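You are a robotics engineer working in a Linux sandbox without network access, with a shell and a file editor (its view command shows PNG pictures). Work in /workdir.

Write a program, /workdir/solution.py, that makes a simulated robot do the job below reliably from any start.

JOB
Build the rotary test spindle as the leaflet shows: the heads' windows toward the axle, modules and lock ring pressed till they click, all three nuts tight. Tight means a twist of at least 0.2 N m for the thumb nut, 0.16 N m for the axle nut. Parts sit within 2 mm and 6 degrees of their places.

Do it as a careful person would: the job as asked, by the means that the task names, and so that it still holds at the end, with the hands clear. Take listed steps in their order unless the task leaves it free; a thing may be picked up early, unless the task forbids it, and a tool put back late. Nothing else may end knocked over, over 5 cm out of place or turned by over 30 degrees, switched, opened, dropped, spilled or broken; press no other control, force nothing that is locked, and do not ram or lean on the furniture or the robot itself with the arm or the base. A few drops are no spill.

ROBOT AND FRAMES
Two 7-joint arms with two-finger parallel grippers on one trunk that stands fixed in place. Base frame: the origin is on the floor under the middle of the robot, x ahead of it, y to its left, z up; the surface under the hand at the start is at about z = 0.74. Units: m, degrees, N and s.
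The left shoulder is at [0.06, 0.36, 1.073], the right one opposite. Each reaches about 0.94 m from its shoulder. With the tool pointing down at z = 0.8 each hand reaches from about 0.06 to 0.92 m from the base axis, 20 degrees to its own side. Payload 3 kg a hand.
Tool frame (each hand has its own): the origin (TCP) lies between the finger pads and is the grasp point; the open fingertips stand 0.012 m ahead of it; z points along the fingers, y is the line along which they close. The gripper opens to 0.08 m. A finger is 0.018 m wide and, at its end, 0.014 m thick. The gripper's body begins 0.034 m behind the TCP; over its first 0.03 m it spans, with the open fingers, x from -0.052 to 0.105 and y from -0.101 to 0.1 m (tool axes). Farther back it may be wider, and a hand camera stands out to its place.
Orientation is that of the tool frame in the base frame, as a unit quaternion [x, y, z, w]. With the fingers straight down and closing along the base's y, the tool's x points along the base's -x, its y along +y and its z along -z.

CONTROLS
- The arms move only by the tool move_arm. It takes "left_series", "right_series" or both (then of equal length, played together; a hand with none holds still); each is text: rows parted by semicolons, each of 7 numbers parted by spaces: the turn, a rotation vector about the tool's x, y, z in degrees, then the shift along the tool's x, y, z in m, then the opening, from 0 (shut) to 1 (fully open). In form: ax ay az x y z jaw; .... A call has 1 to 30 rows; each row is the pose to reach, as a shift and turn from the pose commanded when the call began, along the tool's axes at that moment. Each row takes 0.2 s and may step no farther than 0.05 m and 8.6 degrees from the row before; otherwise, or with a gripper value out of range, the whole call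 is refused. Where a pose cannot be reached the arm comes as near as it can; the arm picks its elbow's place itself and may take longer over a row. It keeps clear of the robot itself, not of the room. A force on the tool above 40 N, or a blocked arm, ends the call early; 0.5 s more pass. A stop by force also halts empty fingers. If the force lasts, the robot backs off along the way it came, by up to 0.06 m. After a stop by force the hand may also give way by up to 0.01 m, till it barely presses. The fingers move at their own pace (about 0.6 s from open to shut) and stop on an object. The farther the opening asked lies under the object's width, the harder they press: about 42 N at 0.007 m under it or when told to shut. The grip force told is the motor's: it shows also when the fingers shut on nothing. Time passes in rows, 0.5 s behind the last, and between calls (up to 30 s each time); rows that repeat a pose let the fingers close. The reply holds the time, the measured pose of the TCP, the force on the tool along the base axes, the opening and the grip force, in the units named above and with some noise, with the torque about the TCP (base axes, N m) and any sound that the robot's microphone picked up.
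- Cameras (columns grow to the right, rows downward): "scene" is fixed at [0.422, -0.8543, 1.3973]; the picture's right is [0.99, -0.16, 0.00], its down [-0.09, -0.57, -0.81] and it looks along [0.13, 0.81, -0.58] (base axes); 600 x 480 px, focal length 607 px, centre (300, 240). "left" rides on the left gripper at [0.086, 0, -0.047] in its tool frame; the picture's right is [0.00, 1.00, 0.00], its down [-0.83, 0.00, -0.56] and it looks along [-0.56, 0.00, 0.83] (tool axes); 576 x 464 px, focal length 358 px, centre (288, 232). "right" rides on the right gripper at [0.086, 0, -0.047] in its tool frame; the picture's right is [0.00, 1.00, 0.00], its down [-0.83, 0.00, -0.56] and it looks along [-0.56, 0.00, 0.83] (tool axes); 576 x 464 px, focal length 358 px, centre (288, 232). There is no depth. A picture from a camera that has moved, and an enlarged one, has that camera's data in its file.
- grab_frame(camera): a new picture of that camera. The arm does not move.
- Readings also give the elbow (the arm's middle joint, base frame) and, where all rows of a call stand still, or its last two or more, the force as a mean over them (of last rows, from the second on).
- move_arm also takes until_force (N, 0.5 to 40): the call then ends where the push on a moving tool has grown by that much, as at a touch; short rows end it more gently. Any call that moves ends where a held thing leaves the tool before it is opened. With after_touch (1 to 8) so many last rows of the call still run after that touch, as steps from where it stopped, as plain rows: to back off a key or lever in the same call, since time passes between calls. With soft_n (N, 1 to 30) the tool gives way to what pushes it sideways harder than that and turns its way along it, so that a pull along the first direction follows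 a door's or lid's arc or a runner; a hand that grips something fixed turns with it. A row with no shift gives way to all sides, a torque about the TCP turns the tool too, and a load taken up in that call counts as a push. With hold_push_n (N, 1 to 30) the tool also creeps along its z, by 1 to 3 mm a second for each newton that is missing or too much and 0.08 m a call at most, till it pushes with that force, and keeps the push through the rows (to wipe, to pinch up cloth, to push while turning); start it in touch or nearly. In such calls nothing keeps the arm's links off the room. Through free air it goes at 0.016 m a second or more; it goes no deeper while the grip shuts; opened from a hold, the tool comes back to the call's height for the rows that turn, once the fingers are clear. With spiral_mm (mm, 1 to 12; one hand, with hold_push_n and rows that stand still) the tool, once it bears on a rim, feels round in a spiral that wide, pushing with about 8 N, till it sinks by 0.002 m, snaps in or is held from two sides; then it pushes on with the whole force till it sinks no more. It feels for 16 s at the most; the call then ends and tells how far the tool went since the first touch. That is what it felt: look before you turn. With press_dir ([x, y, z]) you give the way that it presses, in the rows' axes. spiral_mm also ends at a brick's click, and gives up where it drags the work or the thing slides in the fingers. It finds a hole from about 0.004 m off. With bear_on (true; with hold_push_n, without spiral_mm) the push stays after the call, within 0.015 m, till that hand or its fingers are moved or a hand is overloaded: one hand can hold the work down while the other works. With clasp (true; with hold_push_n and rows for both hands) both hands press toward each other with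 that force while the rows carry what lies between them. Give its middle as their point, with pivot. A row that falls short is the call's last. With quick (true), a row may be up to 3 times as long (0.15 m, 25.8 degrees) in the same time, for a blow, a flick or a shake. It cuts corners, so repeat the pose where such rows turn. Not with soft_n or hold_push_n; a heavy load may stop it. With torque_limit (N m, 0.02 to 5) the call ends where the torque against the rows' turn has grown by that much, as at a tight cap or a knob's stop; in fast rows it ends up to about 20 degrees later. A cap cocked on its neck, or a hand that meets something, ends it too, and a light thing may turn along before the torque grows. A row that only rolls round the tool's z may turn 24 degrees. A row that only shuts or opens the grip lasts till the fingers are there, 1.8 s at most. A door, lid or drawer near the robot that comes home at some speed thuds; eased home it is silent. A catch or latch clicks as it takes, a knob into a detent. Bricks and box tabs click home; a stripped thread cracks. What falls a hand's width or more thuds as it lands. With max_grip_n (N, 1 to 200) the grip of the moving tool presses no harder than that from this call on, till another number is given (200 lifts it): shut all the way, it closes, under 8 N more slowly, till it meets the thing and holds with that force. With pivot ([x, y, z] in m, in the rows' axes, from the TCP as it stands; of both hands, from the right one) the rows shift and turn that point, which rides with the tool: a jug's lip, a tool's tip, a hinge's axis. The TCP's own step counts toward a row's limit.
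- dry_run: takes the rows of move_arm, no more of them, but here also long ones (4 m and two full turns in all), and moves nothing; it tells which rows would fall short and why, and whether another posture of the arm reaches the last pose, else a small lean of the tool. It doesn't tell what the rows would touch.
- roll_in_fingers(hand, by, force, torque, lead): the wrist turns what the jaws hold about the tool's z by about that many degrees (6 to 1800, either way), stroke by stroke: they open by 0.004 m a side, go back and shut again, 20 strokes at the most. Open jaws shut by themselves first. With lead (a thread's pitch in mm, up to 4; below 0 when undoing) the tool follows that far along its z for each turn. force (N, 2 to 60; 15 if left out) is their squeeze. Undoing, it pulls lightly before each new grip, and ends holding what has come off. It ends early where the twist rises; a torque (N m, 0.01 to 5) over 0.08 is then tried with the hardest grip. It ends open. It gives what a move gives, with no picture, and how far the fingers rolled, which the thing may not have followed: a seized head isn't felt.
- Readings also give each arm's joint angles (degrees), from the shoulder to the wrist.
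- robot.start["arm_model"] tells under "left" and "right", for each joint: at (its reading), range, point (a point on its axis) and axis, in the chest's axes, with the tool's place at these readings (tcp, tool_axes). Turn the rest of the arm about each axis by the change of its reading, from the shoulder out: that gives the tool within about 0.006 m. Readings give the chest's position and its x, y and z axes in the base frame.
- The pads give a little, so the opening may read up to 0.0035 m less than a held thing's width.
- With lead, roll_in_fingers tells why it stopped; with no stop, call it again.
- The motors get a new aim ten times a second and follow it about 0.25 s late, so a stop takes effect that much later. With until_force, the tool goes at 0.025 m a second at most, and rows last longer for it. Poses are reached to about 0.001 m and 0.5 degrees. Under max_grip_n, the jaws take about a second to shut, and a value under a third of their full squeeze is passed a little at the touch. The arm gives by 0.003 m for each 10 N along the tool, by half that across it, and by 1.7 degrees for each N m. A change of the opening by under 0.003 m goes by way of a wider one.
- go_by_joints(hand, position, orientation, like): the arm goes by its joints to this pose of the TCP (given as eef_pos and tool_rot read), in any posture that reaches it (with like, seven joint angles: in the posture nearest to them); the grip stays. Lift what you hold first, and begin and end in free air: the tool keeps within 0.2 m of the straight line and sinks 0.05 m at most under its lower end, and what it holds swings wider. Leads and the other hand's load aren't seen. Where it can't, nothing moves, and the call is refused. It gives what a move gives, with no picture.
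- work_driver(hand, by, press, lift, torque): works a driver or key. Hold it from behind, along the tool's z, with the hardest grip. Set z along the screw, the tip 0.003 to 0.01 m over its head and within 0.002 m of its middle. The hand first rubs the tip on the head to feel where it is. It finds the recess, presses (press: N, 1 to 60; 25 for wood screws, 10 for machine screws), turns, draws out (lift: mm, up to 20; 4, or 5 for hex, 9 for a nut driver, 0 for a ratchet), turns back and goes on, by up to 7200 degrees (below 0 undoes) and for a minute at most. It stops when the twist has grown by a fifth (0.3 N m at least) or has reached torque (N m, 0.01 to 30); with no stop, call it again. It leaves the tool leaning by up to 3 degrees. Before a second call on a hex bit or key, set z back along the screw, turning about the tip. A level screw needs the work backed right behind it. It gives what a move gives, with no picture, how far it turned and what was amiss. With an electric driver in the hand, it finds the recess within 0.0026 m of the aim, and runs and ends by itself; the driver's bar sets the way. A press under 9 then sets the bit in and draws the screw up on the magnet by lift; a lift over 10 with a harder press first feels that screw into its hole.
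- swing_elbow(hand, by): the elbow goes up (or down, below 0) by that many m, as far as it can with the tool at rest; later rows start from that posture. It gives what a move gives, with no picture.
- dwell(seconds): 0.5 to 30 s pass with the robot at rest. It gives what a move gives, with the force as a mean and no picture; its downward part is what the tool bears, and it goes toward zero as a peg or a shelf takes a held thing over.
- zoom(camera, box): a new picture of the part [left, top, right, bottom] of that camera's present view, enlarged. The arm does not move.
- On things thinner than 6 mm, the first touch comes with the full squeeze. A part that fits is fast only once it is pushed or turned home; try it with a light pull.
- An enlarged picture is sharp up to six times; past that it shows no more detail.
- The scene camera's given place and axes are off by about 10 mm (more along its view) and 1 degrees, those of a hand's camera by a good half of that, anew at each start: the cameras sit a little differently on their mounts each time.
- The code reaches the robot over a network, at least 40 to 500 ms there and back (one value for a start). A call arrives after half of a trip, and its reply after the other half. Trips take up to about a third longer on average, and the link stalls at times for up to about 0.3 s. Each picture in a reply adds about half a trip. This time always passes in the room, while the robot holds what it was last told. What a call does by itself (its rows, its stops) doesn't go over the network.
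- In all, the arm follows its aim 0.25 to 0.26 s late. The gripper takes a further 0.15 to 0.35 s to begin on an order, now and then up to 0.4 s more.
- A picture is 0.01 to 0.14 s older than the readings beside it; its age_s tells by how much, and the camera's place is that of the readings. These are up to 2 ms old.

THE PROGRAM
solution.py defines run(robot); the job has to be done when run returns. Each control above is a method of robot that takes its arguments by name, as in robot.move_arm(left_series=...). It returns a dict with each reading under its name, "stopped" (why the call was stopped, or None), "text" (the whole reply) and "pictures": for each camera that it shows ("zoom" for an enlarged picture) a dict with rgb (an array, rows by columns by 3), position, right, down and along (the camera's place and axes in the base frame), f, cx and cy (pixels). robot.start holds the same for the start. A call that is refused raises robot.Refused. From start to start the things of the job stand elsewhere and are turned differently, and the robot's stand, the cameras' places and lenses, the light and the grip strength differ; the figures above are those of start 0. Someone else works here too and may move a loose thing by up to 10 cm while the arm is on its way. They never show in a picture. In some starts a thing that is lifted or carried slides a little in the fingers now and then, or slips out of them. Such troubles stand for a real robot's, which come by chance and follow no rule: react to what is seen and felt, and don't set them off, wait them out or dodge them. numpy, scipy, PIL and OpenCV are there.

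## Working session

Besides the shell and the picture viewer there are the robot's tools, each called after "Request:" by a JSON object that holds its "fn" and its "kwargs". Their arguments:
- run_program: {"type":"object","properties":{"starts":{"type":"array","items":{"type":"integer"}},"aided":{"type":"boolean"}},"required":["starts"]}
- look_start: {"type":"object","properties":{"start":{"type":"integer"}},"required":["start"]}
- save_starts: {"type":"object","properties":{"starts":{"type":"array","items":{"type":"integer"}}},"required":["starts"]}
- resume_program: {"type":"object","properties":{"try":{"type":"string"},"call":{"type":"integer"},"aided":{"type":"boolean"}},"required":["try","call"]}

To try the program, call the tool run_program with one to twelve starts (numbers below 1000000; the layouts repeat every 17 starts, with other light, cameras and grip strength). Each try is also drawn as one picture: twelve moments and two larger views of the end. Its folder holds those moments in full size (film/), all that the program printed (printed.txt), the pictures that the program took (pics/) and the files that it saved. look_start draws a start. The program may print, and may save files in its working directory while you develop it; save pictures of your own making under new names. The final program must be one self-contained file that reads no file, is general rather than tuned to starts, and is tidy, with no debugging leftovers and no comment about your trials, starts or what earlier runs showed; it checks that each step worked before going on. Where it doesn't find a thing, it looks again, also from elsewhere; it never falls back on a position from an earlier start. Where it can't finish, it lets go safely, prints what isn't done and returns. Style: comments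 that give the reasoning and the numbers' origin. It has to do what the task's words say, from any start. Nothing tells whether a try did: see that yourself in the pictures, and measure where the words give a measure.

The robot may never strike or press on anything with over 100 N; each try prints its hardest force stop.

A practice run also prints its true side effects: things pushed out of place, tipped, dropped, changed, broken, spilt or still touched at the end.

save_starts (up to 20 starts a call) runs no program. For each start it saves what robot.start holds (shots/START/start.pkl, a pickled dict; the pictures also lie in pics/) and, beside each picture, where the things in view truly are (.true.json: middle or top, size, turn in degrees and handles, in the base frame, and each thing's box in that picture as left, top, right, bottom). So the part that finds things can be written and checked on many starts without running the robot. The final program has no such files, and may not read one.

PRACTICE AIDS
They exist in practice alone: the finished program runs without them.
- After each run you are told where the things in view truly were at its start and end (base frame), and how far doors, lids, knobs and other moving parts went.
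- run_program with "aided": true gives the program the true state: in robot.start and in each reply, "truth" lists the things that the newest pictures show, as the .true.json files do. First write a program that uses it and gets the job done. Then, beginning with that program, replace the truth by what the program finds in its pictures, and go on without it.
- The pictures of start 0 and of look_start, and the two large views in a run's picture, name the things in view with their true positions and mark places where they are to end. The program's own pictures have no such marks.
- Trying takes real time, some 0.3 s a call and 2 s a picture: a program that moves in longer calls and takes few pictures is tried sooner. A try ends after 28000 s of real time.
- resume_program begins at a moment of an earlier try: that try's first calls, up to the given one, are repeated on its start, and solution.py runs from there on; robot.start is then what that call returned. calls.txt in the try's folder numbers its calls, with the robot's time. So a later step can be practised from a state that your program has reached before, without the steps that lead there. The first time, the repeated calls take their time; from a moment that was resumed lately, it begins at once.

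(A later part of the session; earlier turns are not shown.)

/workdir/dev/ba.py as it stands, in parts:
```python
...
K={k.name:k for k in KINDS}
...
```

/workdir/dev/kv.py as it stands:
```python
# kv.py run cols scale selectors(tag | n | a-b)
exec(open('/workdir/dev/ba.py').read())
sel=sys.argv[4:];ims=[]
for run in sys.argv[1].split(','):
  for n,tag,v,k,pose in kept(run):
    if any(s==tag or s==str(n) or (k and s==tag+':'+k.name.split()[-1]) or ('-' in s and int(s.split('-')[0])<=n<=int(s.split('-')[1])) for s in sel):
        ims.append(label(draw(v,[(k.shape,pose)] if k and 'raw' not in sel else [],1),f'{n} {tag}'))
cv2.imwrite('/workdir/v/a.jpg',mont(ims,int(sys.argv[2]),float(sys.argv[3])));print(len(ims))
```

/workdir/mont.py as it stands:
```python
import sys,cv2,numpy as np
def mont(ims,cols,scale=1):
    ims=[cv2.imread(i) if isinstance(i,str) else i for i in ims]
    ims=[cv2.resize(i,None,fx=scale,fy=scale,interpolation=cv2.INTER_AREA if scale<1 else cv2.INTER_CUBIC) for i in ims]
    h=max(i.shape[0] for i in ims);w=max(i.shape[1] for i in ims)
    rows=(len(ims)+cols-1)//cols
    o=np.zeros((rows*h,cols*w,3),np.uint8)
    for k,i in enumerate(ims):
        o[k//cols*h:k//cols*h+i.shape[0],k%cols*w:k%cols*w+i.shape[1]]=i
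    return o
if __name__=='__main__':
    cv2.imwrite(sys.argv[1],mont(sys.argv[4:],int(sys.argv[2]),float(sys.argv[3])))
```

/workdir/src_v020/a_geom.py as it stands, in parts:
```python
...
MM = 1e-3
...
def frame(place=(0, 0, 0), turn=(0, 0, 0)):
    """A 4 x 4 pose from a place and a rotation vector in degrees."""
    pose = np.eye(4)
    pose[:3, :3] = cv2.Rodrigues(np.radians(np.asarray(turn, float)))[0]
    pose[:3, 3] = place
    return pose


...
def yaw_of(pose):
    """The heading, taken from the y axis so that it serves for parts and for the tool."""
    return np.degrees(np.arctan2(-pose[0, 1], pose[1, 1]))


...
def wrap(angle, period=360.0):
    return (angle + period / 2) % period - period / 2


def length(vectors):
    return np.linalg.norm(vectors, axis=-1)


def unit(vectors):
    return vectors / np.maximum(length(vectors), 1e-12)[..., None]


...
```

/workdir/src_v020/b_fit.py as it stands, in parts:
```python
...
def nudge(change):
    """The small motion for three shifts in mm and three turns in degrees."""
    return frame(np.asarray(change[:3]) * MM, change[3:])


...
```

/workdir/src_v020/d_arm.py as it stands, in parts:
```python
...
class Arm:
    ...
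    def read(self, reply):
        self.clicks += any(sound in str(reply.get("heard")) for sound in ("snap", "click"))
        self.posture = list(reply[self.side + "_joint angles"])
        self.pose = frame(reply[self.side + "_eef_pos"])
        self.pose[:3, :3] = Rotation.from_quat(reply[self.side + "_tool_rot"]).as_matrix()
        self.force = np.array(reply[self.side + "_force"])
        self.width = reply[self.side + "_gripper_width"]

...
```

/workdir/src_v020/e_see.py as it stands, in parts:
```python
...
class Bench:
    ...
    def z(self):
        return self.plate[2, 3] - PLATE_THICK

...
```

```bash
cd /workdir && cat > dev/t18.py <<'E'
import re,glob,sys,numpy as np
np.set_printoptions(precision=1,suppress=True,linewidth=200)
for run in sorted(glob.glob('runs/%s_*'%sys.argv[1])):
    L=open(run+'/log.txt').read().split('\n');E=[];Z=[];B=[]
    P=lambda l:np.array(eval(re.search(r' p=(\[.*?\])',l)[1]))
    for i,l in enumerate(L):
        if 'until_force=4' in l and '# seen' in L[i-1]:
            part=np.array([float(x) for x in re.findall(r'\[(.*?)\]',L[i-1])[1].split()])
            if 'bracket' in L[i-1]: continue
            E.append(np.linalg.norm((P(l)-part)[:2]));B.append(np.linalg.norm((P(L[i-3])-part)[:2]))
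    print(run,'\n before',np.array(B),'\n after ',np.array(E))
E
python3 dev/t18.py 020; sed -n 150,175p runs/020_start9/log.txt | cut -c1-250
```

```text
runs/020_start10 
 before [1.1 1.6 1.4 1.4 1.1 0.7 1.  1.  0.4 3.1 1.  2.7 3.3 2.  0.4 1.3 0.8 2. ] 
 after  [1.7 2.2 1.6 0.4 1.2 1.  0.7 0.4 0.8 1.5 0.9 1.9 2.7 1.2 0.9 0.7 2.8 0.6]
runs/020_start15 
 before [0.4 0.7 1.  1.4 1.9 1.3 1.2 0.7 1.4 3.6 0.9 1.5 2.7 2.1] 
 after  [1.3 1.2 1.  1.4 1.4 1.1 1.9 1.2 0.6 1.  0.5 0.5 0.8 1.5]
runs/020_start16 
 before [0.3 2.8 1.2 1.5 3.2 1.8 0.4 2.4 0.2 1.8 1.2 1.4 1.5 2.5 0.6 6.8 6.6 0.8 0.4] 
 after  [3.1 1.3 1.4 1.  0.5 1.1 1.5 1.4 1.1 0.4 1.6 1.5 0.7 0.6 1.8 6.1 6.6 0.5 0.5]
runs/020_start2 
 before [0.7 1.3 0.7 0.6 5.8 0.2 0.7 0.9 0.5 0.5 1.6 1.4 0.5 0.8 0.5 0.4 0.9] 
 after  [0.2 0.4 0.3 0.5 3.1 0.5 0.2 0.4 0.6 1.3 1.  0.7 0.4 0.2 0.4 1.3 0.5]
runs/020_start8 
 before [2.8 1.2 0.9 3.  5.5 2.3 2.4 0.6 0.9 1.1 1.3 0.2 1.1 0.4 2.2 0.9 1.5] 
 after  [0.9 1.  1.5 3.2 3.6 2.1 1.4 0.3 1.  0.3 1.1 0.7 0.3 0.4 0.5 0.6 1.2]
runs/020_start9 
 before [1.  1.5 0.9 2.1 1.5 1.5 1.3 1.4 1.5 3.3 2.3 4.7 1.6 1.6 2.5 3.5 0.7 0.4 2.3] 
 after  [2.8 0.3 0.4 1.6 0.6 1.1 0.4 0.8 1.5 3.  0.8 0.8 1.5 0.3 0.1 2.5 1.7 1.5 2. ]
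   # ===== thumb nut checkpoint 119
120 move_arm left=12:0.06029 0.1316 -35.82 306 -159.9 -6.971 0.6875 -> t=220.8 p=[453.7,264.1,829.0] yaw=-54.3 z=[0.0,0.0] F=[-0.8,0.5,0.4] T=[0.0,-0.02,-0.03] w=54.5 g=0.0 q=[18,7,-4,155,2,18,-42]  
121 grab_frame camera=left ->   
   # seen thumb nut 0.93 [ 0.12 -0.5  -0.  ] [449.62 262.35 740.  ] 15.83
122 move_arm left=3:-0 0 -0.08374 0.96 -4.334 53.1 0.4375 -> t=222.8 p=[448.8,262.9,776.2] yaw=-54.3 z=[0.0,0.0] F=[0.1,0.2,-0.5] T=[0.03,0.0,0.03] w=34.6 g=0.0 q=[19,17,-4,154,7,9,-45]  
123 zoom camera=left box=[208.517, 242.514, 394.34, 392.205] ->   
   # seen thumb nut 1.00 [-0.13 -0.16  0.  ] [449.49 262.19 740.  ] 15.83
124 move_arm left=6:-0.01315 -0.03329 -0.04439 -0.544 -0.02 17.75 0.4375 until_force=4 -> t=224.6 p=[446.7,262.6,755.8] yaw=-54.3 z=[0.0,0.0] F=[0.0,0.3,1.3] T=[-0.01,0.02,0.03] w=34.6 g=0.0 q=[18,21,-2,153,8,6,-46]  
   # TROUBLE the thumb nut could not be got between the fingers
125 move_arm left=3:0 0 0 0 0 0 0.4375 -> t=225.8 p=[446.7,262.6,756.0] yaw=-54.3 z=[0.0,0.0] F=[-1.1,-0.2,0.2] T=[-0.04,-0.02,0.02] w=34.6 g=0.0 q=[18,21,-2,153,8,6,-46]  
126 move_arm left=1:0 0 0 0.072 -0.151 -0.06 0.4375 -> t=226.6 p=[447.0,261.9,755.9] yaw=-54.3 z=[0.0,0.0] F=[-1.2,-0.3,0.3] T=[0.02,0.0,-0.03] w=34.6 g=0.1 q=[18,21,-2,153,8,6,-46]  
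127 move_arm left=5:0 -0 0 0.083 -0.08 -92.48 0.4375 -> t=228.1 p=[444.9,261.2,847.8] yaw=-54.3 z=[0.0,0.0] F=[0.1,0.5,-0.1] T=[-0.03,0.03,0.0] w=34.6 g=0.2 q=[22,3,-7,157,1,21,-40]  
128 move_arm left=9:5.681 11.09 -54.05 187.6 79.69 -182.2 1 -> t=230.5 p=[400.1,460.0,1032.9] yaw=0.1 z=[-11.8,-0.4] F=[0.3,0.0,-1.7] T=[-0.02,0.01,0.02] w=80.0 g=0.0 q=[0,-25,-14,148,-9,69,-8]  
129 grab_frame camera=left ->   
130 move_arm left=6:0.1066 -0.05512 0.0727 -254.5 -20.02 -52.68 1 -> t=232.3 p=[658.1,439.6,1030.6] yaw=-0.1 z=[-12.1,-0.1] F=[-0.7,0.1,-0.3] T=[0.02,0.0,0.01] w=80.0 g=0.0 q=[3,19,-12,97,2,76,-9]  
131 grab_frame camera=left ->   
132 move_arm left=7:0.001386 0.07016 -0.01313 -0.833 -299.8 0.235 1 -> t=234.5 p=[663.3,142.5,1033.6] yaw=-0.0 z=[-12.0,0.0] F=[0.0,1.3,-1.1] T=[-0.04,0.01,0.0] w=80.0 g=0.0 q=[20,25,-1,87,4,79,17]  
133 grab_frame camera=left ->   
134 move_arm left=6:0 -0.04799 0 256.7 7.5 58.48 1 -> t=237.1 p=[398.2,149.8,1027.2] yaw=-0.1 z=[-12.0,-0.1] F=[0.1,0.1,-0.5] T=[0.01,-0.03,0.01] w=80.0 g=0.0 q=[28,-17,2,142,7,66,26]  
135 grab_frame camera=left ->   
136 move_arm left=5:-0.06957 0.262 -0.01802 -133.5 -129.9 -50.05 1 -> t=239.5 p=[543.9,17.9,1047.8] yaw=-0.1 z=[-12.0,-0.1] F=[0.0,-0.1,0.1] T=[0.0,0.03,0.01] w=80.0 g=0.1 q=[29,15,4,101,6,74,32]  
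137 grab_frame camera=left ->   
138 move_arm left=11:-0.1019 -0.04799 -0.1259 138 441.9 46.66 1 -> t=243.1 p=[392.5,459.2,1031.2] yaw=0.5 z=[-12.0,-0.0] F=[-1.5,0.5,0.2] T=[-0.01,-0.02,0.01] w=80.0 g=0.1 q=[6,-28,-20,149,-12,70,-5]  
139 move_arm right=1:0.2277 0.06811 -0.01845 -0.235 0.216 -2.213 1 -> t=244.6 p=[398.8,-460.5,1028.2] yaw=-0.1 z=[-11.7,0.4] F=[0.4,0.6,-0.4] T=[0.0,-0.01,-0.01] w=80.1 g=0.1 q=[-20,-25,4,149,-1,67,-15]  
140 grab_frame camera=right ->   
141 move_arm right=6:0.08926 0.02926 -0.02692 -254.6 20.28 -54.73 1 -> t=247.3 p=[660.1,-443.2,1030.8] yaw=-0.2 z=[-11.6,-0.2] F=[0.4,0.4,0.6] T=[0.03,0.01,-0.03] w=80.1 g=0.0 q=[-14,19,8,97,-4,76,-5]  
```

```bash
cd /workdir && ls runs/020_start9 && head -5 runs/020_start9/calls.txt | cut -c1-300 && cat > dev/t19.py <<'E'
exec(open('/workdir/dev/ba.py').read())
import re
def parse(run):
    out=[]
    for l in open(f'/workdir/runs/{run}/log.txt'):
        m=re.match(r'(\d+) move_arm (left|right)=(\d+):(\S+) (\S+) (\S+) (\S+) (\S+) (\S+) (\S+) (.*?)-> t=(\S+) p=(\[.*?\]) yaw=(\S+) z=(\[.*?\]) F=(\[.*?\])',l)
        if not m: continue
        step=frame(np.array([float(x) for x in m.groups()[6:9]])*MM,[float(x) for x in m.groups()[3:6]])
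        out.append(dict(n=int(m[1]),side=m[2],rows=int(m[3]),step=step,opt=m[11],p=np.array(eval(m[13]))*MM,yaw=float(m[14]),z=np.radians(eval(m[15])),F=np.array(eval(m[16])),stop='STOP' in l))
    return out
def chains(run):
    for side in('left','right'):
        c=[]
        for e in parse(run):
            if e['side']!=side: continue
            if e['stop'] or 'hold' in e['opt']:
                if len(c)>4: yield c
                c=[]
            else: c.append(e)
        if len(c)>4: yield c
def resid(c):
    e=c[0];z=np.r_[e['z'],-np.sqrt(1-e['z']@e['z'])];y=np.array([-np.sin(np.radians(e['yaw'])),np.cos(np.radians(e['yaw'])),0]);y[2]=-(y@z)/z[2];y=unit(y)
    P=frame(e['p']);P[:3,:3]=np.column_stack([np.cross(y,z),y,z])
    def f(x):
        A=P@nudge(x);r=[]
        for i,e in enumerate(c):
            if i: A=A@e['step']
            r.append(np.r_[(e['p']-A[:3,3])/MM,2.5*np.degrees(e['z']-A[:2,2]),2.5*wrap(e['yaw']-yaw_of(A))])
        return np.array(r)
    x=least_squares(lambda x:f(x).ravel(),np.zeros(6),loss='soft_l1').x
    return f(x)
if __name__=='__main__':
  for run in sys.argv[1:]:
    R=[]
    for k,c in enumerate(chains(run)):
        r=resid(c);R+=[q for q,e in zip(r,c) if length(e['F'])<2.5]
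        if len(sys.argv)==2 and (k==0 or any(e['n']==124 for e in c)):
            for e,q in zip(c,r): print(e['n'],e['rows'],e['opt'],q[:3].round(1),(q[3:]/2.5).round(2))
    R=np.array(R);print(run,len(R),'sd',R.std(0).round(2),'p95',np.percentile(length(R[:,:3]),[50,95,100]).round(1))
E
python3 dev/t19.py 020_start9; python3 dev/t19.py $(cd runs; ls -d 020_* 018_* 017_*)
```

```text
calls.txt
cp.pkl
film
film.png
kept.pkl
log.txt
pics
printed.txt
solution.py
1 3.3 s move_arm
2 5.3 s move_arm
3 5.3 s grab_frame
4 7.7 s move_arm
5 7.7 s grab_frame
2 7  [0.3 0.8 2.4] [-0.03 -0.15 -0.1 ]
4 8  [-0.4 -1.2 -0.8] [ 0.07 -0.08 -0.2 ]
6 9  [-0.4  3.3 -1. ] [ 0.02 -0.21  0.1 ]
8 8  [ 1.4 -1.8 -1.6] [ 0.09  0.14 -0.25]
10 7  [-0.3 -0.8  0.6] [0.26 0.09 0.1 ]
12 17  [ 0.8 -0.1 -1.4] [ 0.09 -0.16 -0.19]
14 10  [0.1 0.7 0.5] [ 0.11 -0.02  0.21]
16 13  [-0.3  0.6  0.5] [-0.01  0.04  0.05]
18 10  [0.5 0.  0.9] [ 0.03  0.14 -0.  ]
20 17  [-1.7 -0.3 -0.1] [ 0.13  0.16 -0.11]
115 3  [ 0.  -1.4  2.3] [-0.07 -0.08  0.25]
116 1  [ 0.4 -1.2  0.8] [-0.07 -0.08  0.25]
117 1  [ 0.4 -1.2  0.8] [-0.07 -0.08  0.25]
118 2  [-0.2 -0.2 -1.9] [-0.07 -0.08  0.25]
120 12  [3.3 0.  1.7] [-0.08  0.02 -0.07]
122 3  [2.4 0.6 2. ] [-0.08  0.02 -0.15]
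124 6 until_force=4  [-0.   0.7 -0.7] [-0.11  0.04 -0.2 ]
125 3  [-0.   0.7 -0.5] [-0.11  0.04 -0.2 ]
126 1  [ 0.4  0.1 -0.6] [-0.11  0.04 -0.2 ]
127 5  [-1.4 -0.7 -1.2] [-0.11  0.04 -0.2 ]
128 9  [-0.4 -0.7  1.9] [ 0.01 -0.33 -0.05]
130 6  [-2.4 -1.8  0.5] [-0.35  0.07 -0.2 ]
132 7  [1.5 0.9 3.1] [-0.18  0.17 -0.11]
134 6  [-0.3  1.3  0.9] [-0.22  0.07 -0.21]
136 5  [ 4.2 -1.1 -0.3] [ 0.03  0.   -0.22]
138 11  [-1.6 -1.4  0.3] [-0.01  0.    0.28]
150 19  [ 0.6  0.3 -2.3] [-0.03 -0.05 -0.03]
152 16  [-0.6  0.8 -0.3] [-0.1  -0.3   0.21]
154 15  [-0.3  0.1 -0.1] [ 0.05  0.18 -0.01]
156 23  [-0.3  0.1 -0.7] [ 0.19 -0.01 -0.2 ]
158 3  [ 1.   0.6 -2.3] [ 0.11 -0.12  0.04]
160 6 until_force=4  [0.  0.2 0.3] [ 0.16 -0.11  0.02]
161 1  [0.  0.4 0.7] [-0.04 -0.11  0.02]
163 4 until_force=5  [-0.6  1.2 -1.1] [-0.04 -0.11  0.02]
164 22  [-0.7 -0.8 -0.7] [-0.1  -0.07 -0.28]
167 7 until_force=3.0  [-0.4  0.8 -0.3] [-0.1  -0.29  0.02]
020_start9 462 sd [1.19 1.27 1.15 0.34 0.41 0.48] p95 [1.3 4.3 6.6]
017_start0 156 sd [ 0.59  0.56  0.97  0.38  0.36 20.16] p95 [0.9 2.2 6.7]
017_start1 183 sd [ 1.08  0.86  1.26  0.43  0.46 55.51] p95 [ 0.8  3.7 12.1]
017_start2 137 sd [ 0.79  0.69  1.04  0.49  0.58 50.86] p95 [1.  3.  5.5]
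017_start3 212 sd [ 1.38  1.24  1.5   0.41  0.44 14.39] p95 [1.6 4.8 7.1]
017_start4 198 sd [ 0.87  1.    0.97  0.56  0.35 38.84] p95 [1.1 2.8 6.8]
017_start7 81 sd [0.62 0.75 0.75 0.36 0.32 0.26] p95 [1.  2.1 2.8]
018_start3 21 sd [0.75 0.6  0.62 0.34 0.37 0.86] p95 [0.8 2.2 2.2]
020_start10 354 sd [0.65 0.58 0.7  0.34 0.33 0.52] p95 [0.8 2.3 4.3]
020_start15 339 sd [0.71 0.72 0.82 0.34 0.37 0.5 ] p95 [0.8 2.6 6.3]
020_start16 469 sd [1.16 1.07 1.12 0.38 0.36 0.49] p95 [1.3 3.8 7.1]
020_start2 382 sd [0.51 0.58 0.63 0.34 0.38 0.46] p95 [0.6 2.  5.7]
020_start8 369 sd [0.68 0.76 0.7  0.34 0.37 0.47] p95 [0.9 2.4 3.5]
020_start9 462 sd [1.19 1.27 1.15 0.34 0.41 0.48] p95 [1.3 4.3 6.6]
```

```bash
cd /workdir && cat > dev/t20.py <<'E'
__name__='x'
exec(open('/workdir/dev/t19.py').read())
for runs in (['020_start9','020_start16'],['020_start2','020_start10','020_start8','020_start15']):
    D=[]
    for run in runs:
        for c in chains(run):
            # short windows so that rounding in the log does not add up
            for i in range(0,len(c)-7,8):
                w=c[i:i+12];r=resid(w)
                for e,q in zip(w[1:],r[1:]):
                    if length(e['F'])<2.5: D.append((length(e['step'][:3,3])*1e3,e['rows'],'until' in e['opt'],*q[:3]))
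    D=np.array(D)
    print(runs)
    for lo,hi in((0,1),(1,12),(12,30),(30,70),(70,150),(150,900)):
        for u in(0,1):
            m=(D[:,0]>=lo)&(D[:,0]<hi)&(D[:,2]==u)
            if m.sum()>3: print(' len',lo,hi,'until' if u else '     ',m.sum(),'step %.1f'%np.mean(D[m,0]/D[m,1]),D[m,3:].std(0).round(2))
E
python3 dev/t20.py; grep -n -A3 "^11[4-8] " runs/020_start9/log.txt | cut -c1-220 | head -12
```

```text
['020_start9', '020_start16']
 len 0 1       351 step 0.1 [0.51 0.48 0.55]
 len 1 12       63 step 1.3 [0.62 0.7  0.48]
 len 1 12 until 32 step 2.5 [0.51 0.65 0.66]
 len 12 30       10 step 8.1 [0.88 0.72 1.5 ]
 len 12 30 until 44 step 2.8 [0.43 0.71 0.54]
 len 30 70       135 step 14.3 [1.03 0.86 0.92]
 len 30 70 until 28 step 4.6 [0.71 0.7  0.59]
 len 70 150       24 step 13.0 [0.99 0.72 1.22]
 len 150 900       375 step 35.9 [1.62 1.64 1.37]
['020_start2', '020_start10', '020_start8', '020_start15']
 len 0 1       745 step 0.1 [0.42 0.38 0.52]
 len 1 12       55 step 2.0 [0.47 0.69 0.53]
 len 1 12 until 75 step 2.5 [0.41 0.48 0.41]
 len 12 30       9 step 6.1 [0.36 0.66 0.38]
 len 12 30 until 76 step 2.8 [0.38 0.43 0.39]
 len 30 70       197 step 17.1 [0.75 0.67 0.75]
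 len 30 70 until 63 step 4.6 [0.48 0.45 0.6 ]
 len 70 150       26 step 11.1 [0.56 0.96 0.85]
 len 150 900       316 step 32.6 [0.97 0.95 0.94]
141:114 move_arm left=6:0 0 0 0 0 0 0 hold_push_n=6 press_dir=[0.002, -0.002, 1.0] -> t=212.6 p=[610.5,-43.3,772.3] yaw=-89.8 z=[0.1,-0.2] F=[-1.9,-2.2,5.1] T=[0.15,0.06,0.0] w=23.7 g=33.6 q=[33,48,4,94,-4,39,-51]  
142-   # pressed [ 0.45 -0.44 -0.3 ] [-1.9 -2.2  5.1]
143:115 move_arm left=3:0 0 0 0 0 0 0 -> t=213.8 p=[610.5,-43.3,772.3] yaw=-89.8 z=[0.1,-0.2] F=[-2.4,-1.6,5.1] T=[0.15,0.06,-0.01] w=23.7 g=33.7 q=[33,48,4,94,-4,39,-51]  
144:116 move_arm left=1:0 0 0 -0.243 -0.357 -1.53 0 -> t=214.6 p=[610.5,-43.3,772.3] yaw=-89.8 z=[0.1,-0.2] F=[-2.2,-2.9,4.2] T=[0.08,0.06,0.02] w=23.7 g=33.9 q=[33,48,4,94,-4,39,-51]  
145:117 move_arm left=1:0 0 0 0 0 0 0.425 -> t=216.1 p=[610.5,-43.3,772.3] yaw=-89.8 z=[0.1,-0.2] F=[-0.4,-0.5,0.8] T=[0.02,-0.01,0.02] w=33.8 g=0.1 q=[33,48,4,94,-4,39,-51]  
146:118 move_arm left=2:-0 -0 0 -0.085 0.085 -50 0.425 -> t=217.1 p=[609.9,-42.3,819.6] yaw=-89.8 z=[0.1,-0.2] F=[-0.2,0.2,-0.2] T=[-0.01,0.02,0.04] w=33.8 g=0.1 q=[32,42,4,96,-4,42,-51]  
147-119 grab_frame camera=left ->   
148-   # plate [0.09 0.18] [610.16  30.25] -0.00 0.98
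149-   # built [0.27 0.26 0.2 ] 0.99
```

```bash
cd /workdir && cat >> dev/ba.py <<'E'
def state(run,n=None):
    import io
    cp=pickle.load(open(f'/workdir/runs/{run}/cp.pkl','rb'))
    class U(pickle.Unpickler):
        def persistent_load(s,i): return None if i=='robot' else globals()[i[1:]] if i[0]=='C' else K[i[1:]]
    return U(io.BytesIO(cp[max(k for k in cp if n is None or k<=n)])).load()
E
cat > dev/t21.py <<'E'
exec(open('/workdir/dev/ba.py').read())
for run in ['020_start9','020_start16','020_start2']:
    d=state(run)
    for arm in d['place'].arms:
        e=np.array(arm.told_errors)*[1e3,1e3,1e3,1,1,1];e-=np.median(e,0)
        print(run,arm.side,len(e),e.std(0),np.abs(e).max(0))
E
python3 dev/t21.py; python3 - <<'E'
import pickle
s=pickle.load(open('/workdir/shots/0/start.pkl','rb'))
print(s.keys()); print(s['text'][:1500])
E
```

```text
020_start9 left 122 [0.233 0.254 0.249 0.055 0.057 0.064] [0.744 1.331 0.7   0.143 0.172 0.364]
020_start9 right 118 [0.269 0.275 0.25  0.056 0.049 0.059] [0.9   1.359 0.963 0.149 0.165 0.181]
020_start16 left 114 [0.285 0.32  0.263 0.062 0.053 0.055] [0.688 1.388 0.662 0.163 0.154 0.137]
020_start16 right 130 [0.295 0.333 0.273 0.059 0.053 0.056] [0.892 1.247 0.847 0.167 0.133 0.234]
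020_start2 left 90 [0.271 0.265 0.34  0.055 0.06  0.05 ] [0.684 0.728 1.413 0.16  0.171 0.131]
020_start2 right 57 [0.258 0.28  0.305 0.059 0.056 0.056] [0.713 0.706 0.827 0.159 0.131 0.133]
dict_keys(['stopped', 'text', 'clock', 'left_eef_pos', 'left_tool_rot', 'left_force', 'left_ft_torque', 'left_gripper_width', 'left_grasp_force', 'left_joint angles', 'left_elbow', 'right_eef_pos', 'right_tool_rot', 'right_force', 'right_ft_torque', 'right_gripper_width', 'right_grasp_force', 'right_joint angles', 'right_elbow', 'chest position', 'chest axes', 'pictures', 'arm_model'])
clock: 0.0
left_eef_pos: [0.4462, 0.2592, 1.0664]
left_tool_rot: [0.0, 1.0, 0.0, 0.0]
left_force: [-0.6, -0.2, 0.4]
left_ft_torque: [0.02, -0.01, 0.0]
left_gripper_width: 0.08
left_grasp_force: 0.1
left_joint angles: [6.0, -26.0, 8.1, 145.6, 4.1, 60.2, 11.3]
left_elbow: [-0.0066, 0.3572, 1.3927]
right_eef_pos: [0.6144, -0.1829, 1.0201]
right_tool_rot: [0.0, 1.0, 0.0, 0.0]
right_force: [1.2, 0.5, 1.6]
right_ft_torque: [0.01, -0.01, 0.0]
right_gripper_width: 0.0799
right_grasp_force: 0.0
right_joint angles: [13.3, 8.7, 4.5, 115.2, -0.8, 56.1, 18.3]
right_elbow: [0.185, -0.3239, 1.3708]
chest position: [-0.0, 0.0001, 1.073]
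chest axes: [[1.0, 0.0, 0.0], [0.0, 1.0, 0.0], [0.0, 0.0, 1.0]]
```

```bash
cd /workdir && python3 dev/sum.py 020_start16 020_start2
```

```text
== 020_start16
69 brac !head bracket is not where it was ?(488,136,747 t0 0.91)
105 brac L4.4 r-0.1 P-0.1 B-0.4,0.8
125 brac L20.5 r7.1 r0.1 P0.1 B0.3,1.0
148 nut !thumb nut could not be got between the fingers ?(666,187,751 t0 0.91)
185 nut L5.7 ST5.1 ....... 9T12 9T30 B0.2,1.0
252 nut L8.1 r6.1 L6.1 ST5.4 ....... 11T12 8T30 B-0.0,1.0
321 head L2.3 r2.4 r2.3 r0.1 P-0.0 B0.1,1.0
343 head !no read head can be got at ?(715,-153,745 t0 0.97)
370 head L-0.1 P-0.2 B0.3,0.9
390 leve L1.3 r1.1 r1.1 r1.0 r1.1 r1.0 r1.0 r1.0 !bubble level did not find its guide STAGE
441 leve L1.8 r-0.5 P-0.5 B0.0,0.9
461 modu !interface module has been turned ?(588,222,760 t0 0.99)
497 modu L5.3 P4.9 <snap> P-0.5 B-0.1,0.9
517 modu L7.9 r5.7 P5.2 <snap> P-0.0 B-0.7,0.8
538 bear L7.4 r-0.4 P-0.4 B-0.3,1.0
559 spac L19.1 r6.8 L-0.1 P-0.1 B-0.3,1.0
580 bear L4.8 r-0.2 P-0.2 B-0.1,1.0
600 hub L28.2 r9.5 L5.3 r-0.2 P-0.2 B-0.1,0.8
622 disc L4.6 r0.2 L0.2 P0.2 B0.3,0.8
643 ring !lock ring could not be got between the fingers ?(443,-200,746 t179 0.87)
679 ring STAGE
692 ring !lock ring is not where it was ?(443,-234,746 t179 0.91)
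725 ring STAGE
738 ring !lock ring is not where it was ?(447,-263,746 t0 0.92)
771 ring <snap> L0.1 B-0.1,0.9
789 nut L6.7 ST5.8 ...... 269T10 10T24 B0.1,1.0 !real time 2858 cpu 194 sim 1504
== 020_start2
41 brac L-0.0 P-0.0 B-0.2,0.8
61 brac L4.1 r0.1 P0.0 B0.3,1.0
81 nut L5.8 ST5.2 ....... 24T12 89F30 90F30 8T22 B0.1,1.0
158 nut L6.1 ST5.0 ....... 10T12 89F30 89F30 89F22 90F30 10T22 B-0.0,1.0
245 head <@254> ! 12 (left hand): the held thing left the tool; the ?(539,322,745 t0 0.82)
286 head L-0.3 P-0.4 B-0.1,0.9
305 head STAGE
318 head L-0.1 P-0.1 B-1.2,0.9
337 leve L0.1 P0.0 B0.1,0.9
356 modu L6.3 P5.1 <snap> P-0.2 B-0.4,0.8
376 modu !interface module is not where it was ?(728,110,756 t0 0.86)
409 modu L5.7 P5.2 <snap> P-0.1 B-0.3,0.9
429 bear L24.8 r24.4 r14.6 L-0.7 P-0.7 B-0.3,1.0
452 spac C0.1,0.7 L16.9 r1.5 L-0.3 P-0.4 B-0.5,1.0
474 bear L5.2 r-0.2 P-0.2 B-0.1,1.0
495 hub L0.0 P-0.1 B-0.1,0.8
514 disc C-0.4,1.1 L0.4 P0.4 B0.2,0.8
533 ring <snap> L-0.1 B0.1,0.9
551 nut STAGE
564 nut PL-0.0,-0.1,0.8 L8.2 r6.6 ST5.8 ...... 269T10 9T24 B-0.1,1.0 !real time 1924 cpu 85 sim 1022
```

```bash
cd /workdir && awk '/checkpoint 390/,/checkpoint 461/' runs/020_start16/log.txt | grep -v "grab_frame\|zoom" | sed -e 's/ q=.*STOP/ STOP/; s/ q=\[.*\]//; s/move_arm //; s/press_dir=[^]]*\]//' | cut -c1-190 | grep -v " 1 -> " | sed -n '1,32p;52,70p'; python3 dev/kv.py 020_start16 3 0.8 390-404 raw
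```

```text
   # ===== bubble level checkpoint 390
391 right=14:-15.47 3.242 89 367.3 210.3 -145.3 0.28 -> t=738.2 p=[399.1,-460.0,1029.5] yaw=-0.0 z=[-11.8,0.2] F=[0.0,0.7,0.1] T=[-0.03,-0.01,-0.02] w=22.8 g=0.0  
392 left=9:-6.047 -10.77 51.99 -286.4 -184.5 142 0.65 -> t=741.4 p=[650.6,274.3,828.7] yaw=-51.8 z=[-0.4,0.2] F=[-0.6,-0.3,0.3] T=[0.08,0.02,0.01] w=52.0 g=0.1  
   # seen bubble level 1.00 [-0.16 -0.33  0.  ] [649.36 273.14 744.1 ] 8.02
394 left=3:0.06524 -0.02841 0.04317 -0.322 -1.049 50.19 0.4 -> t=743.6 p=[647.7,272.6,777.0] yaw=-51.8 z=[-0.4,0.2] F=[-0.6,-0.2,0.5] T=[-0.01,0.0,-0.04] w=31.8 g=0.1  
   # seen bubble level 1.00 [-0.05  0.32  0.  ] [649.31 273.46 744.1 ] 8.02
396 left=6:-0.1444 -0.08271 0.006404 -0.101 0.965 17.89 0.4 until_force=4 -> t=745.6 p=[648.2,273.4,758.1] yaw=-51.8 z=[-0.4,0.2] F=[-0.1,0.0,0.2] T=[-0.02,0.02,0.01] w=31.8 g=0.0  
397 left=1:0 0 0 0 0 0 0 -> t=746.7 p=[648.3,273.5,758.1] yaw=-52.2 z=[-0.1,0.4] F=[0.2,-0.3,-0.2] T=[0.01,-0.01,0.0] w=20.9 g=31.9  
   # held [-0.97 -0.09 14.02] 1.00 width 20.90 left lean 0.00
399 left=4:0 -0 -0 0.011 -0.015 -10 0 until_force=5 -> t=748.2 p=[649.1,273.3,766.6] yaw=-52.2 z=[-0.1,0.4] F=[-0.1,-0.6,-0.2] T=[-0.01,-0.01,0.0] w=20.9 g=31.9  
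400 left=21:-0.5766 0.1259 86.98 -269.3 -320.9 -39.23 0 -> t=753.2 p=[559.9,-136.7,804.1] yaw=-138.8 z=[0.8,0.3] F=[-0.5,0.2,0.5] T=[0.02,0.0,-0.02] w=20.9 g=31.9  
   # carried 0.01 0.99 20.90
   # plate [-0.08  0.16] [607.89 -69.91] 1.03 1.00
403 left=6:0.08678 -0.3888 0.1898 1.361 0.734 28 0 until_force=3.0 -> t=755.3 p=[562.6,-134.1,776.9] yaw=-139.4 z=[0.2,0.1] F=[0.5,-0.8,-0.3] T=[0.0,0.01,-0.01] w=20.9 g=32.1  
   # ===== over checkpoint 403
404 left=5:-0.0756 0.03397 -0.2114 -1.05 0.528 9.382 0 until_force=3.0 -> t=757.0 p=[562.2,-135.7,771.4] yaw=-139.3 z=[0.3,-0.0] F=[-0.3,-0.5,0.9] T=[0.01,0.0,-0.02] w=20.9 g=32.2 STOP stopp
   # landed [0.43 0.52 1.28] [-0.3 -0.5  0.9]
405 left=14:0 0 0 -0.521 0.099 -0.003 0 hold_push_n=4.0  -> t=760.4 p=[562.1,-136.2,771.2] yaw=-139.4 z=[0.3,-0.0] F=[-3.5,1.4,5.0] T=[0.03,0.03,0.02] w=20.9 g=32.0  
   # rubbed 0.60 [0.33 0.02 1.08] [-3.5  1.4  5. ]
406 left=14:0 0 0 0 0 0 0 hold_push_n=4.0  -> t=763.8 p=[562.1,-136.2,771.2] yaw=-139.4 z=[0.3,-0.0] F=[-3.8,1.1,5.7] T=[-0.02,0.0,-0.05] w=20.9 g=32.0  
   # rubbed 0.90 [0.33 0.02 1.08] [-3.8  1.1  5.7]
407 left=14:0 0 0 0 0 0 0 hold_push_n=4.0  -> t=767.1 p=[562.1,-136.2,771.1] yaw=-139.4 z=[0.3,-0.0] F=[-2.8,0.9,5.3] T=[-0.03,0.04,0.0] w=20.9 g=31.5  
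   # rubbed 0.50 [0.33 0.02 0.98] [-2.8  0.9  5.3]
408 left=14:0 0 0 0 0 0 0 hold_push_n=4.0  -> t=770.5 p=[562.1,-136.2,771.2] yaw=-139.4 z=[0.3,-0.0] F=[-2.3,-0.1,2.1] T=[-0.01,-0.01,-0.02] w=20.9 g=31.5  
   # rubbed 1.30 [0.33 0.02 1.08] [-2.3 -0.1  2.1]
409 left=14:0 0 0 0 0 0 0 hold_push_n=4.0  -> t=773.9 p=[562.2,-136.2,771.1] yaw=-139.4 z=[0.2,0.1] F=[-2.8,1.2,4.5] T=[0.03,0.07,-0.05] w=20.9 g=31.6  
   # rubbed 1.00 [0.43 0.02 0.98] [-2.8  1.2  4.5]
410 left=14:0 0 0 0 0 0 0 hold_push_n=4.0  -> t=777.3 p=[562.1,-135.8,771.1] yaw=-138.9 z=[0.1,0.0] F=[-3.3,0.2,3.0] T=[0.01,0.04,0.0] w=20.9 g=32.0  
   # rubbed 1.70 [0.33 0.42 0.98] [-3.3  0.2  3. ]
411 left=14:0 0 0 0 0 0 0 hold_push_n=4.0  -> t=780.6 p=[562.0,-135.8,771.1] yaw=-138.9 z=[0.2,0.2] F=[-0.7,0.0,3.1] T=[0.07,0.01,-0.01] w=20.9 g=32.0  
   # rubbed 2.20 [0.23 0.42 0.98] [-0.7  0.   3.1]
   # TROUBLE the bubble level did not find its guide
   # held [ 0.84 -0.01 15.61] 0.98 width 20.80 right lean 0.00
449 right=4:0 -0 -0 -0.003 0.002 -10 0 until_force=5 -> t=846.4 p=[469.5,-89.5,766.5] yaw=73.4 z=[-0.1,0.1] F=[-0.7,0.3,-0.2] T=[-0.02,-0.01,0.02] w=20.8 g=32.0  
450 right=8:-0.05386 -0.03041 32.46 17.19 -100.6 -43.76 0 -> t=848.6 p=[562.7,-135.0,809.4] yaw=41.2 z=[0.0,0.0] F=[0.2,0.5,0.1] T=[-0.01,-0.03,0.04] w=20.8 g=32.1  
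   # carried -0.01 1.02 20.80
   # plate [-0.12  0.12] [607.92 -69.88] 0.96 1.00
453 right=7:-0.000991 0.005521 0.07623 0.176 0.164 31.98 0 until_force=3.0 -> t=850.9 p=[561.2,-135.6,777.9] yaw=41.3 z=[0.0,0.0] F=[0.2,0.5,0.3] T=[-0.06,0.0,0.02] w=20.8 g=31.9  
   # ===== over checkpoint 453
454 right=5:0.000259 0.000128 0.01477 0.008 -0.075 9.018 0 until_force=3.0 -> t=852.4 p=[562.2,-135.0,773.5] yaw=41.3 z=[0.0,0.0] F=[0.3,0.1,0.2] T=[0.0,0.0,-0.01] w=20.8 g=32.0 STOP stopped
   # landed [0.52 1.15 1.79] [0.3 0.1 0.2]
455 right=14:0 0 0 0.77 -0.382 -0.001 0 hold_push_n=4.0  -> t=855.8 p=[561.9,-135.9,771.2] yaw=41.2 z=[0.2,0.1] F=[3.0,-1.1,2.4] T=[-0.02,-0.04,0.0] w=20.8 g=32.1  
   # rubbed 0.60 [ 0.22  0.25 -0.51] [ 3.  -1.1  2.4]
456 right=6:0 0 0 0 0 0 0 hold_push_n=6  -> t=857.6 p=[561.9,-135.9,771.2] yaw=41.2 z=[0.1,-0.1] F=[1.9,-2.2,7.1] T=[-0.05,0.03,0.03] w=20.8 g=32.7  
   # pressed [ 0.22  0.25 -0.51] [ 1.9 -2.2  7.1]
457 right=3:0 0 0 0 0 0 0 -> t=858.7 p=[561.9,-135.9,771.2] yaw=41.2 z=[0.1,-0.1] F=[1.0,-2.4,6.2] T=[-0.03,0.05,0.04] w=20.8 g=32.7  
458 right=1:0 0 0 0.122 -0.367 -1.861 0 -> t=859.5 p=[561.8,-136.0,771.3] yaw=41.3 z=[0.2,0.1] F=[3.1,0.7,-1.6] T=[0.0,-0.01,-0.02] w=20.8 g=32.0  
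459 right=1:0 0 0 0 0 0 0.4 -> t=860.7 p=[560.3,-136.6,770.9] yaw=40.7 z=[0.2,0.1] F=[-1.0,-0.3,0.6] T=[0.01,-0.02,0.04] w=31.7 g=0.1  
460 right=2:-0 -0 -0 -0.024 0.095 -50 0.4 -> t=861.7 p=[559.2,-135.6,821.8] yaw=40.7 z=[0.2,0.1] F=[0.1,0.0,-0.1] T=[0.0,0.02,-0.02] w=31.7 g=0.1  
   # plate [ 0.39 -0.07] [608.31 -69.95] 0.95 0.85
   # built [-0.51 -0.15  0.03] 0.93
6
```

View /workdir/v/a.jpg

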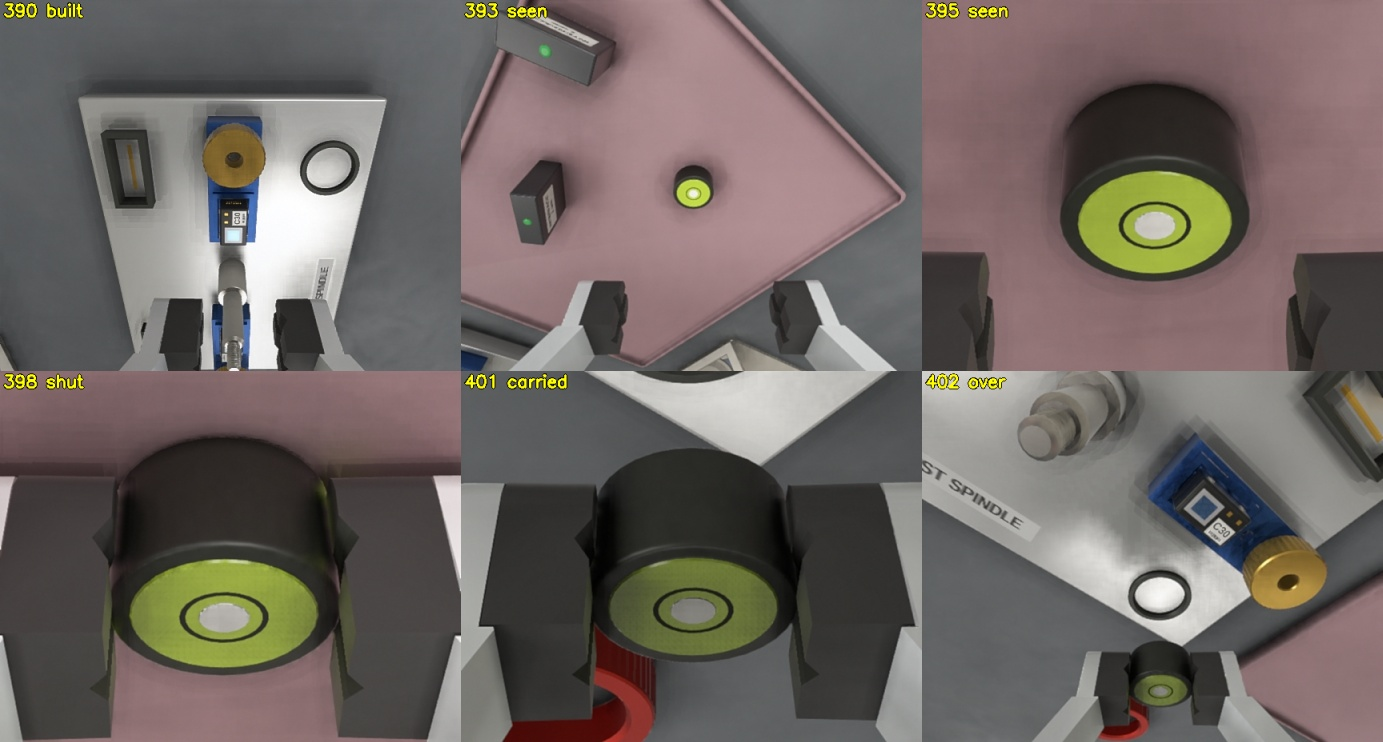

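```bash
cd /workdir && cat > dev/t22.py <<'E'
exec(open('/workdir/dev/ba.py').read())
d=state('020_start16',343);b=d['place'].bench
for p in b.loose: print(p.kind.name,p.pose[:3,3]*1e3,round(yaw_of(p.pose)))
print([ (t[:3,3]*1e3,yaw_of(t)) for t in b.trays],b.plate[:3,3],b.leaflet[:3,3],yaw_of(b.leaflet))
d=state('020_start16',370);b=d['place'].bench
for p in b.loose: print(p.kind.name,p.pose[:3,3]*1e3,round(yaw_of(p.pose)))
print([ (t[:3,3]*1e3,yaw_of(t)) for t in b.trays],b.plate[:3,3],b.leaflet[:3,3],yaw_of(b.leaflet))
E
python3 dev/t22.py; grep -B3 "TROUBLE.*not where" runs/020_start{16,2,9}/log.txt | grep "seen" | cut -c1-200; python3 dev/kv.py 020_start2 3 0.8 377-381; cp v/a.jpg v/b.jpg;  python3 dev/kv.py 020_start16 4 0.6 342-343 364-370 raw
```

```text
ball bearing [ 663.253 -545.665  740.1  ] 0
ball bearing [ 458.878 -474.723  740.1  ] 0
axle nut [ 780.614 -358.656  740.1  ] -1
spindle hub [ 389.207 -286.922  740.1  ] 10
bubble level [649.605 273.086 744.1  ] -1
interface module [588.188 221.656 744.1  ] 119
interface module [565.261 299.302 744.1  ] 14
code disc [ 645.907 -378.953  744.1  ] 0
read head [1026.255 -809.684  740.1  ] 88
bearing spacer [ 716.863 -267.925  744.1  ] 10
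lock ring [ 443.866 -199.89   740.1  ] -13
[(array([645.513, 211.52 , 740.1  ]), np.float64(-1.540432915091714)), (array([ 625.953, -355.412,  740.1  ]), np.float64(0.0011095157990452713))] [ 0.608 -0.07   0.756] [ 0.782 -0.053  0.74 ] -0.2734546157475796
ball bearing [ 663.346 -545.534  740.1  ] 0
ball bearing [ 458.749 -474.39   740.1  ] 0
axle nut [ 780.58  -358.583  740.1  ] -10
bubble level [649.516 273.468 744.1  ] 8
interface module [565.238 299.791 744.1  ] 13
interface module [588.111 222.021 744.1  ] 119
spindle hub [ 389.1   -286.706  740.1  ] 4
code disc [ 645.855 -378.606  744.1  ] 0
bearing spacer [ 716.735 -267.606  744.1  ] 15
lock ring [ 443.889 -199.747  740.1  ] -11
read head [ 714.965 -152.981  740.1  ] -37
[(array([645.357, 211.844, 740.1  ]), np.float64(-1.65561054023198)), (array([ 625.844, -354.977,  740.1  ]), np.float64(0.07983534742657203))] [ 0.608 -0.07   0.756] [ 0.782 -0.052  0.74 ] -0.14701648611328666
runs/020_start16/log.txt-   # seen head bracket 0.00 [-4.  -1.5  0. ] [397.89  93.65 740.1 ] -165.71
runs/020_start16/log.txt-   # seen lock ring 0.10 [  4.7  -22.55  -0.  ] [ 449.7  -227.    764.07] 9.00
runs/020_start16/log.txt-   # seen lock ring 0.06 [11.43 -5.76 -0.  ] [ 456.43 -240.21  764.2 ] 0.85
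runs/020_start2/log.txt-   # seen interface module 0.02 [-0.47  0.03 -0.  ] [ 764.54 -685.35  740.1 ] 86.47
runs/020_start9/log.txt-   # seen code disc 0.56 [-1.68 -1.23  0.  ] [ 620.55 -310.02  757.21] -155.48
runs/020_start9/log.txt-   # seen code disc 0.44 [-2.53 -2.89  0.  ] [ 619.2  -312.15  757.72] -132.50
1
5
```

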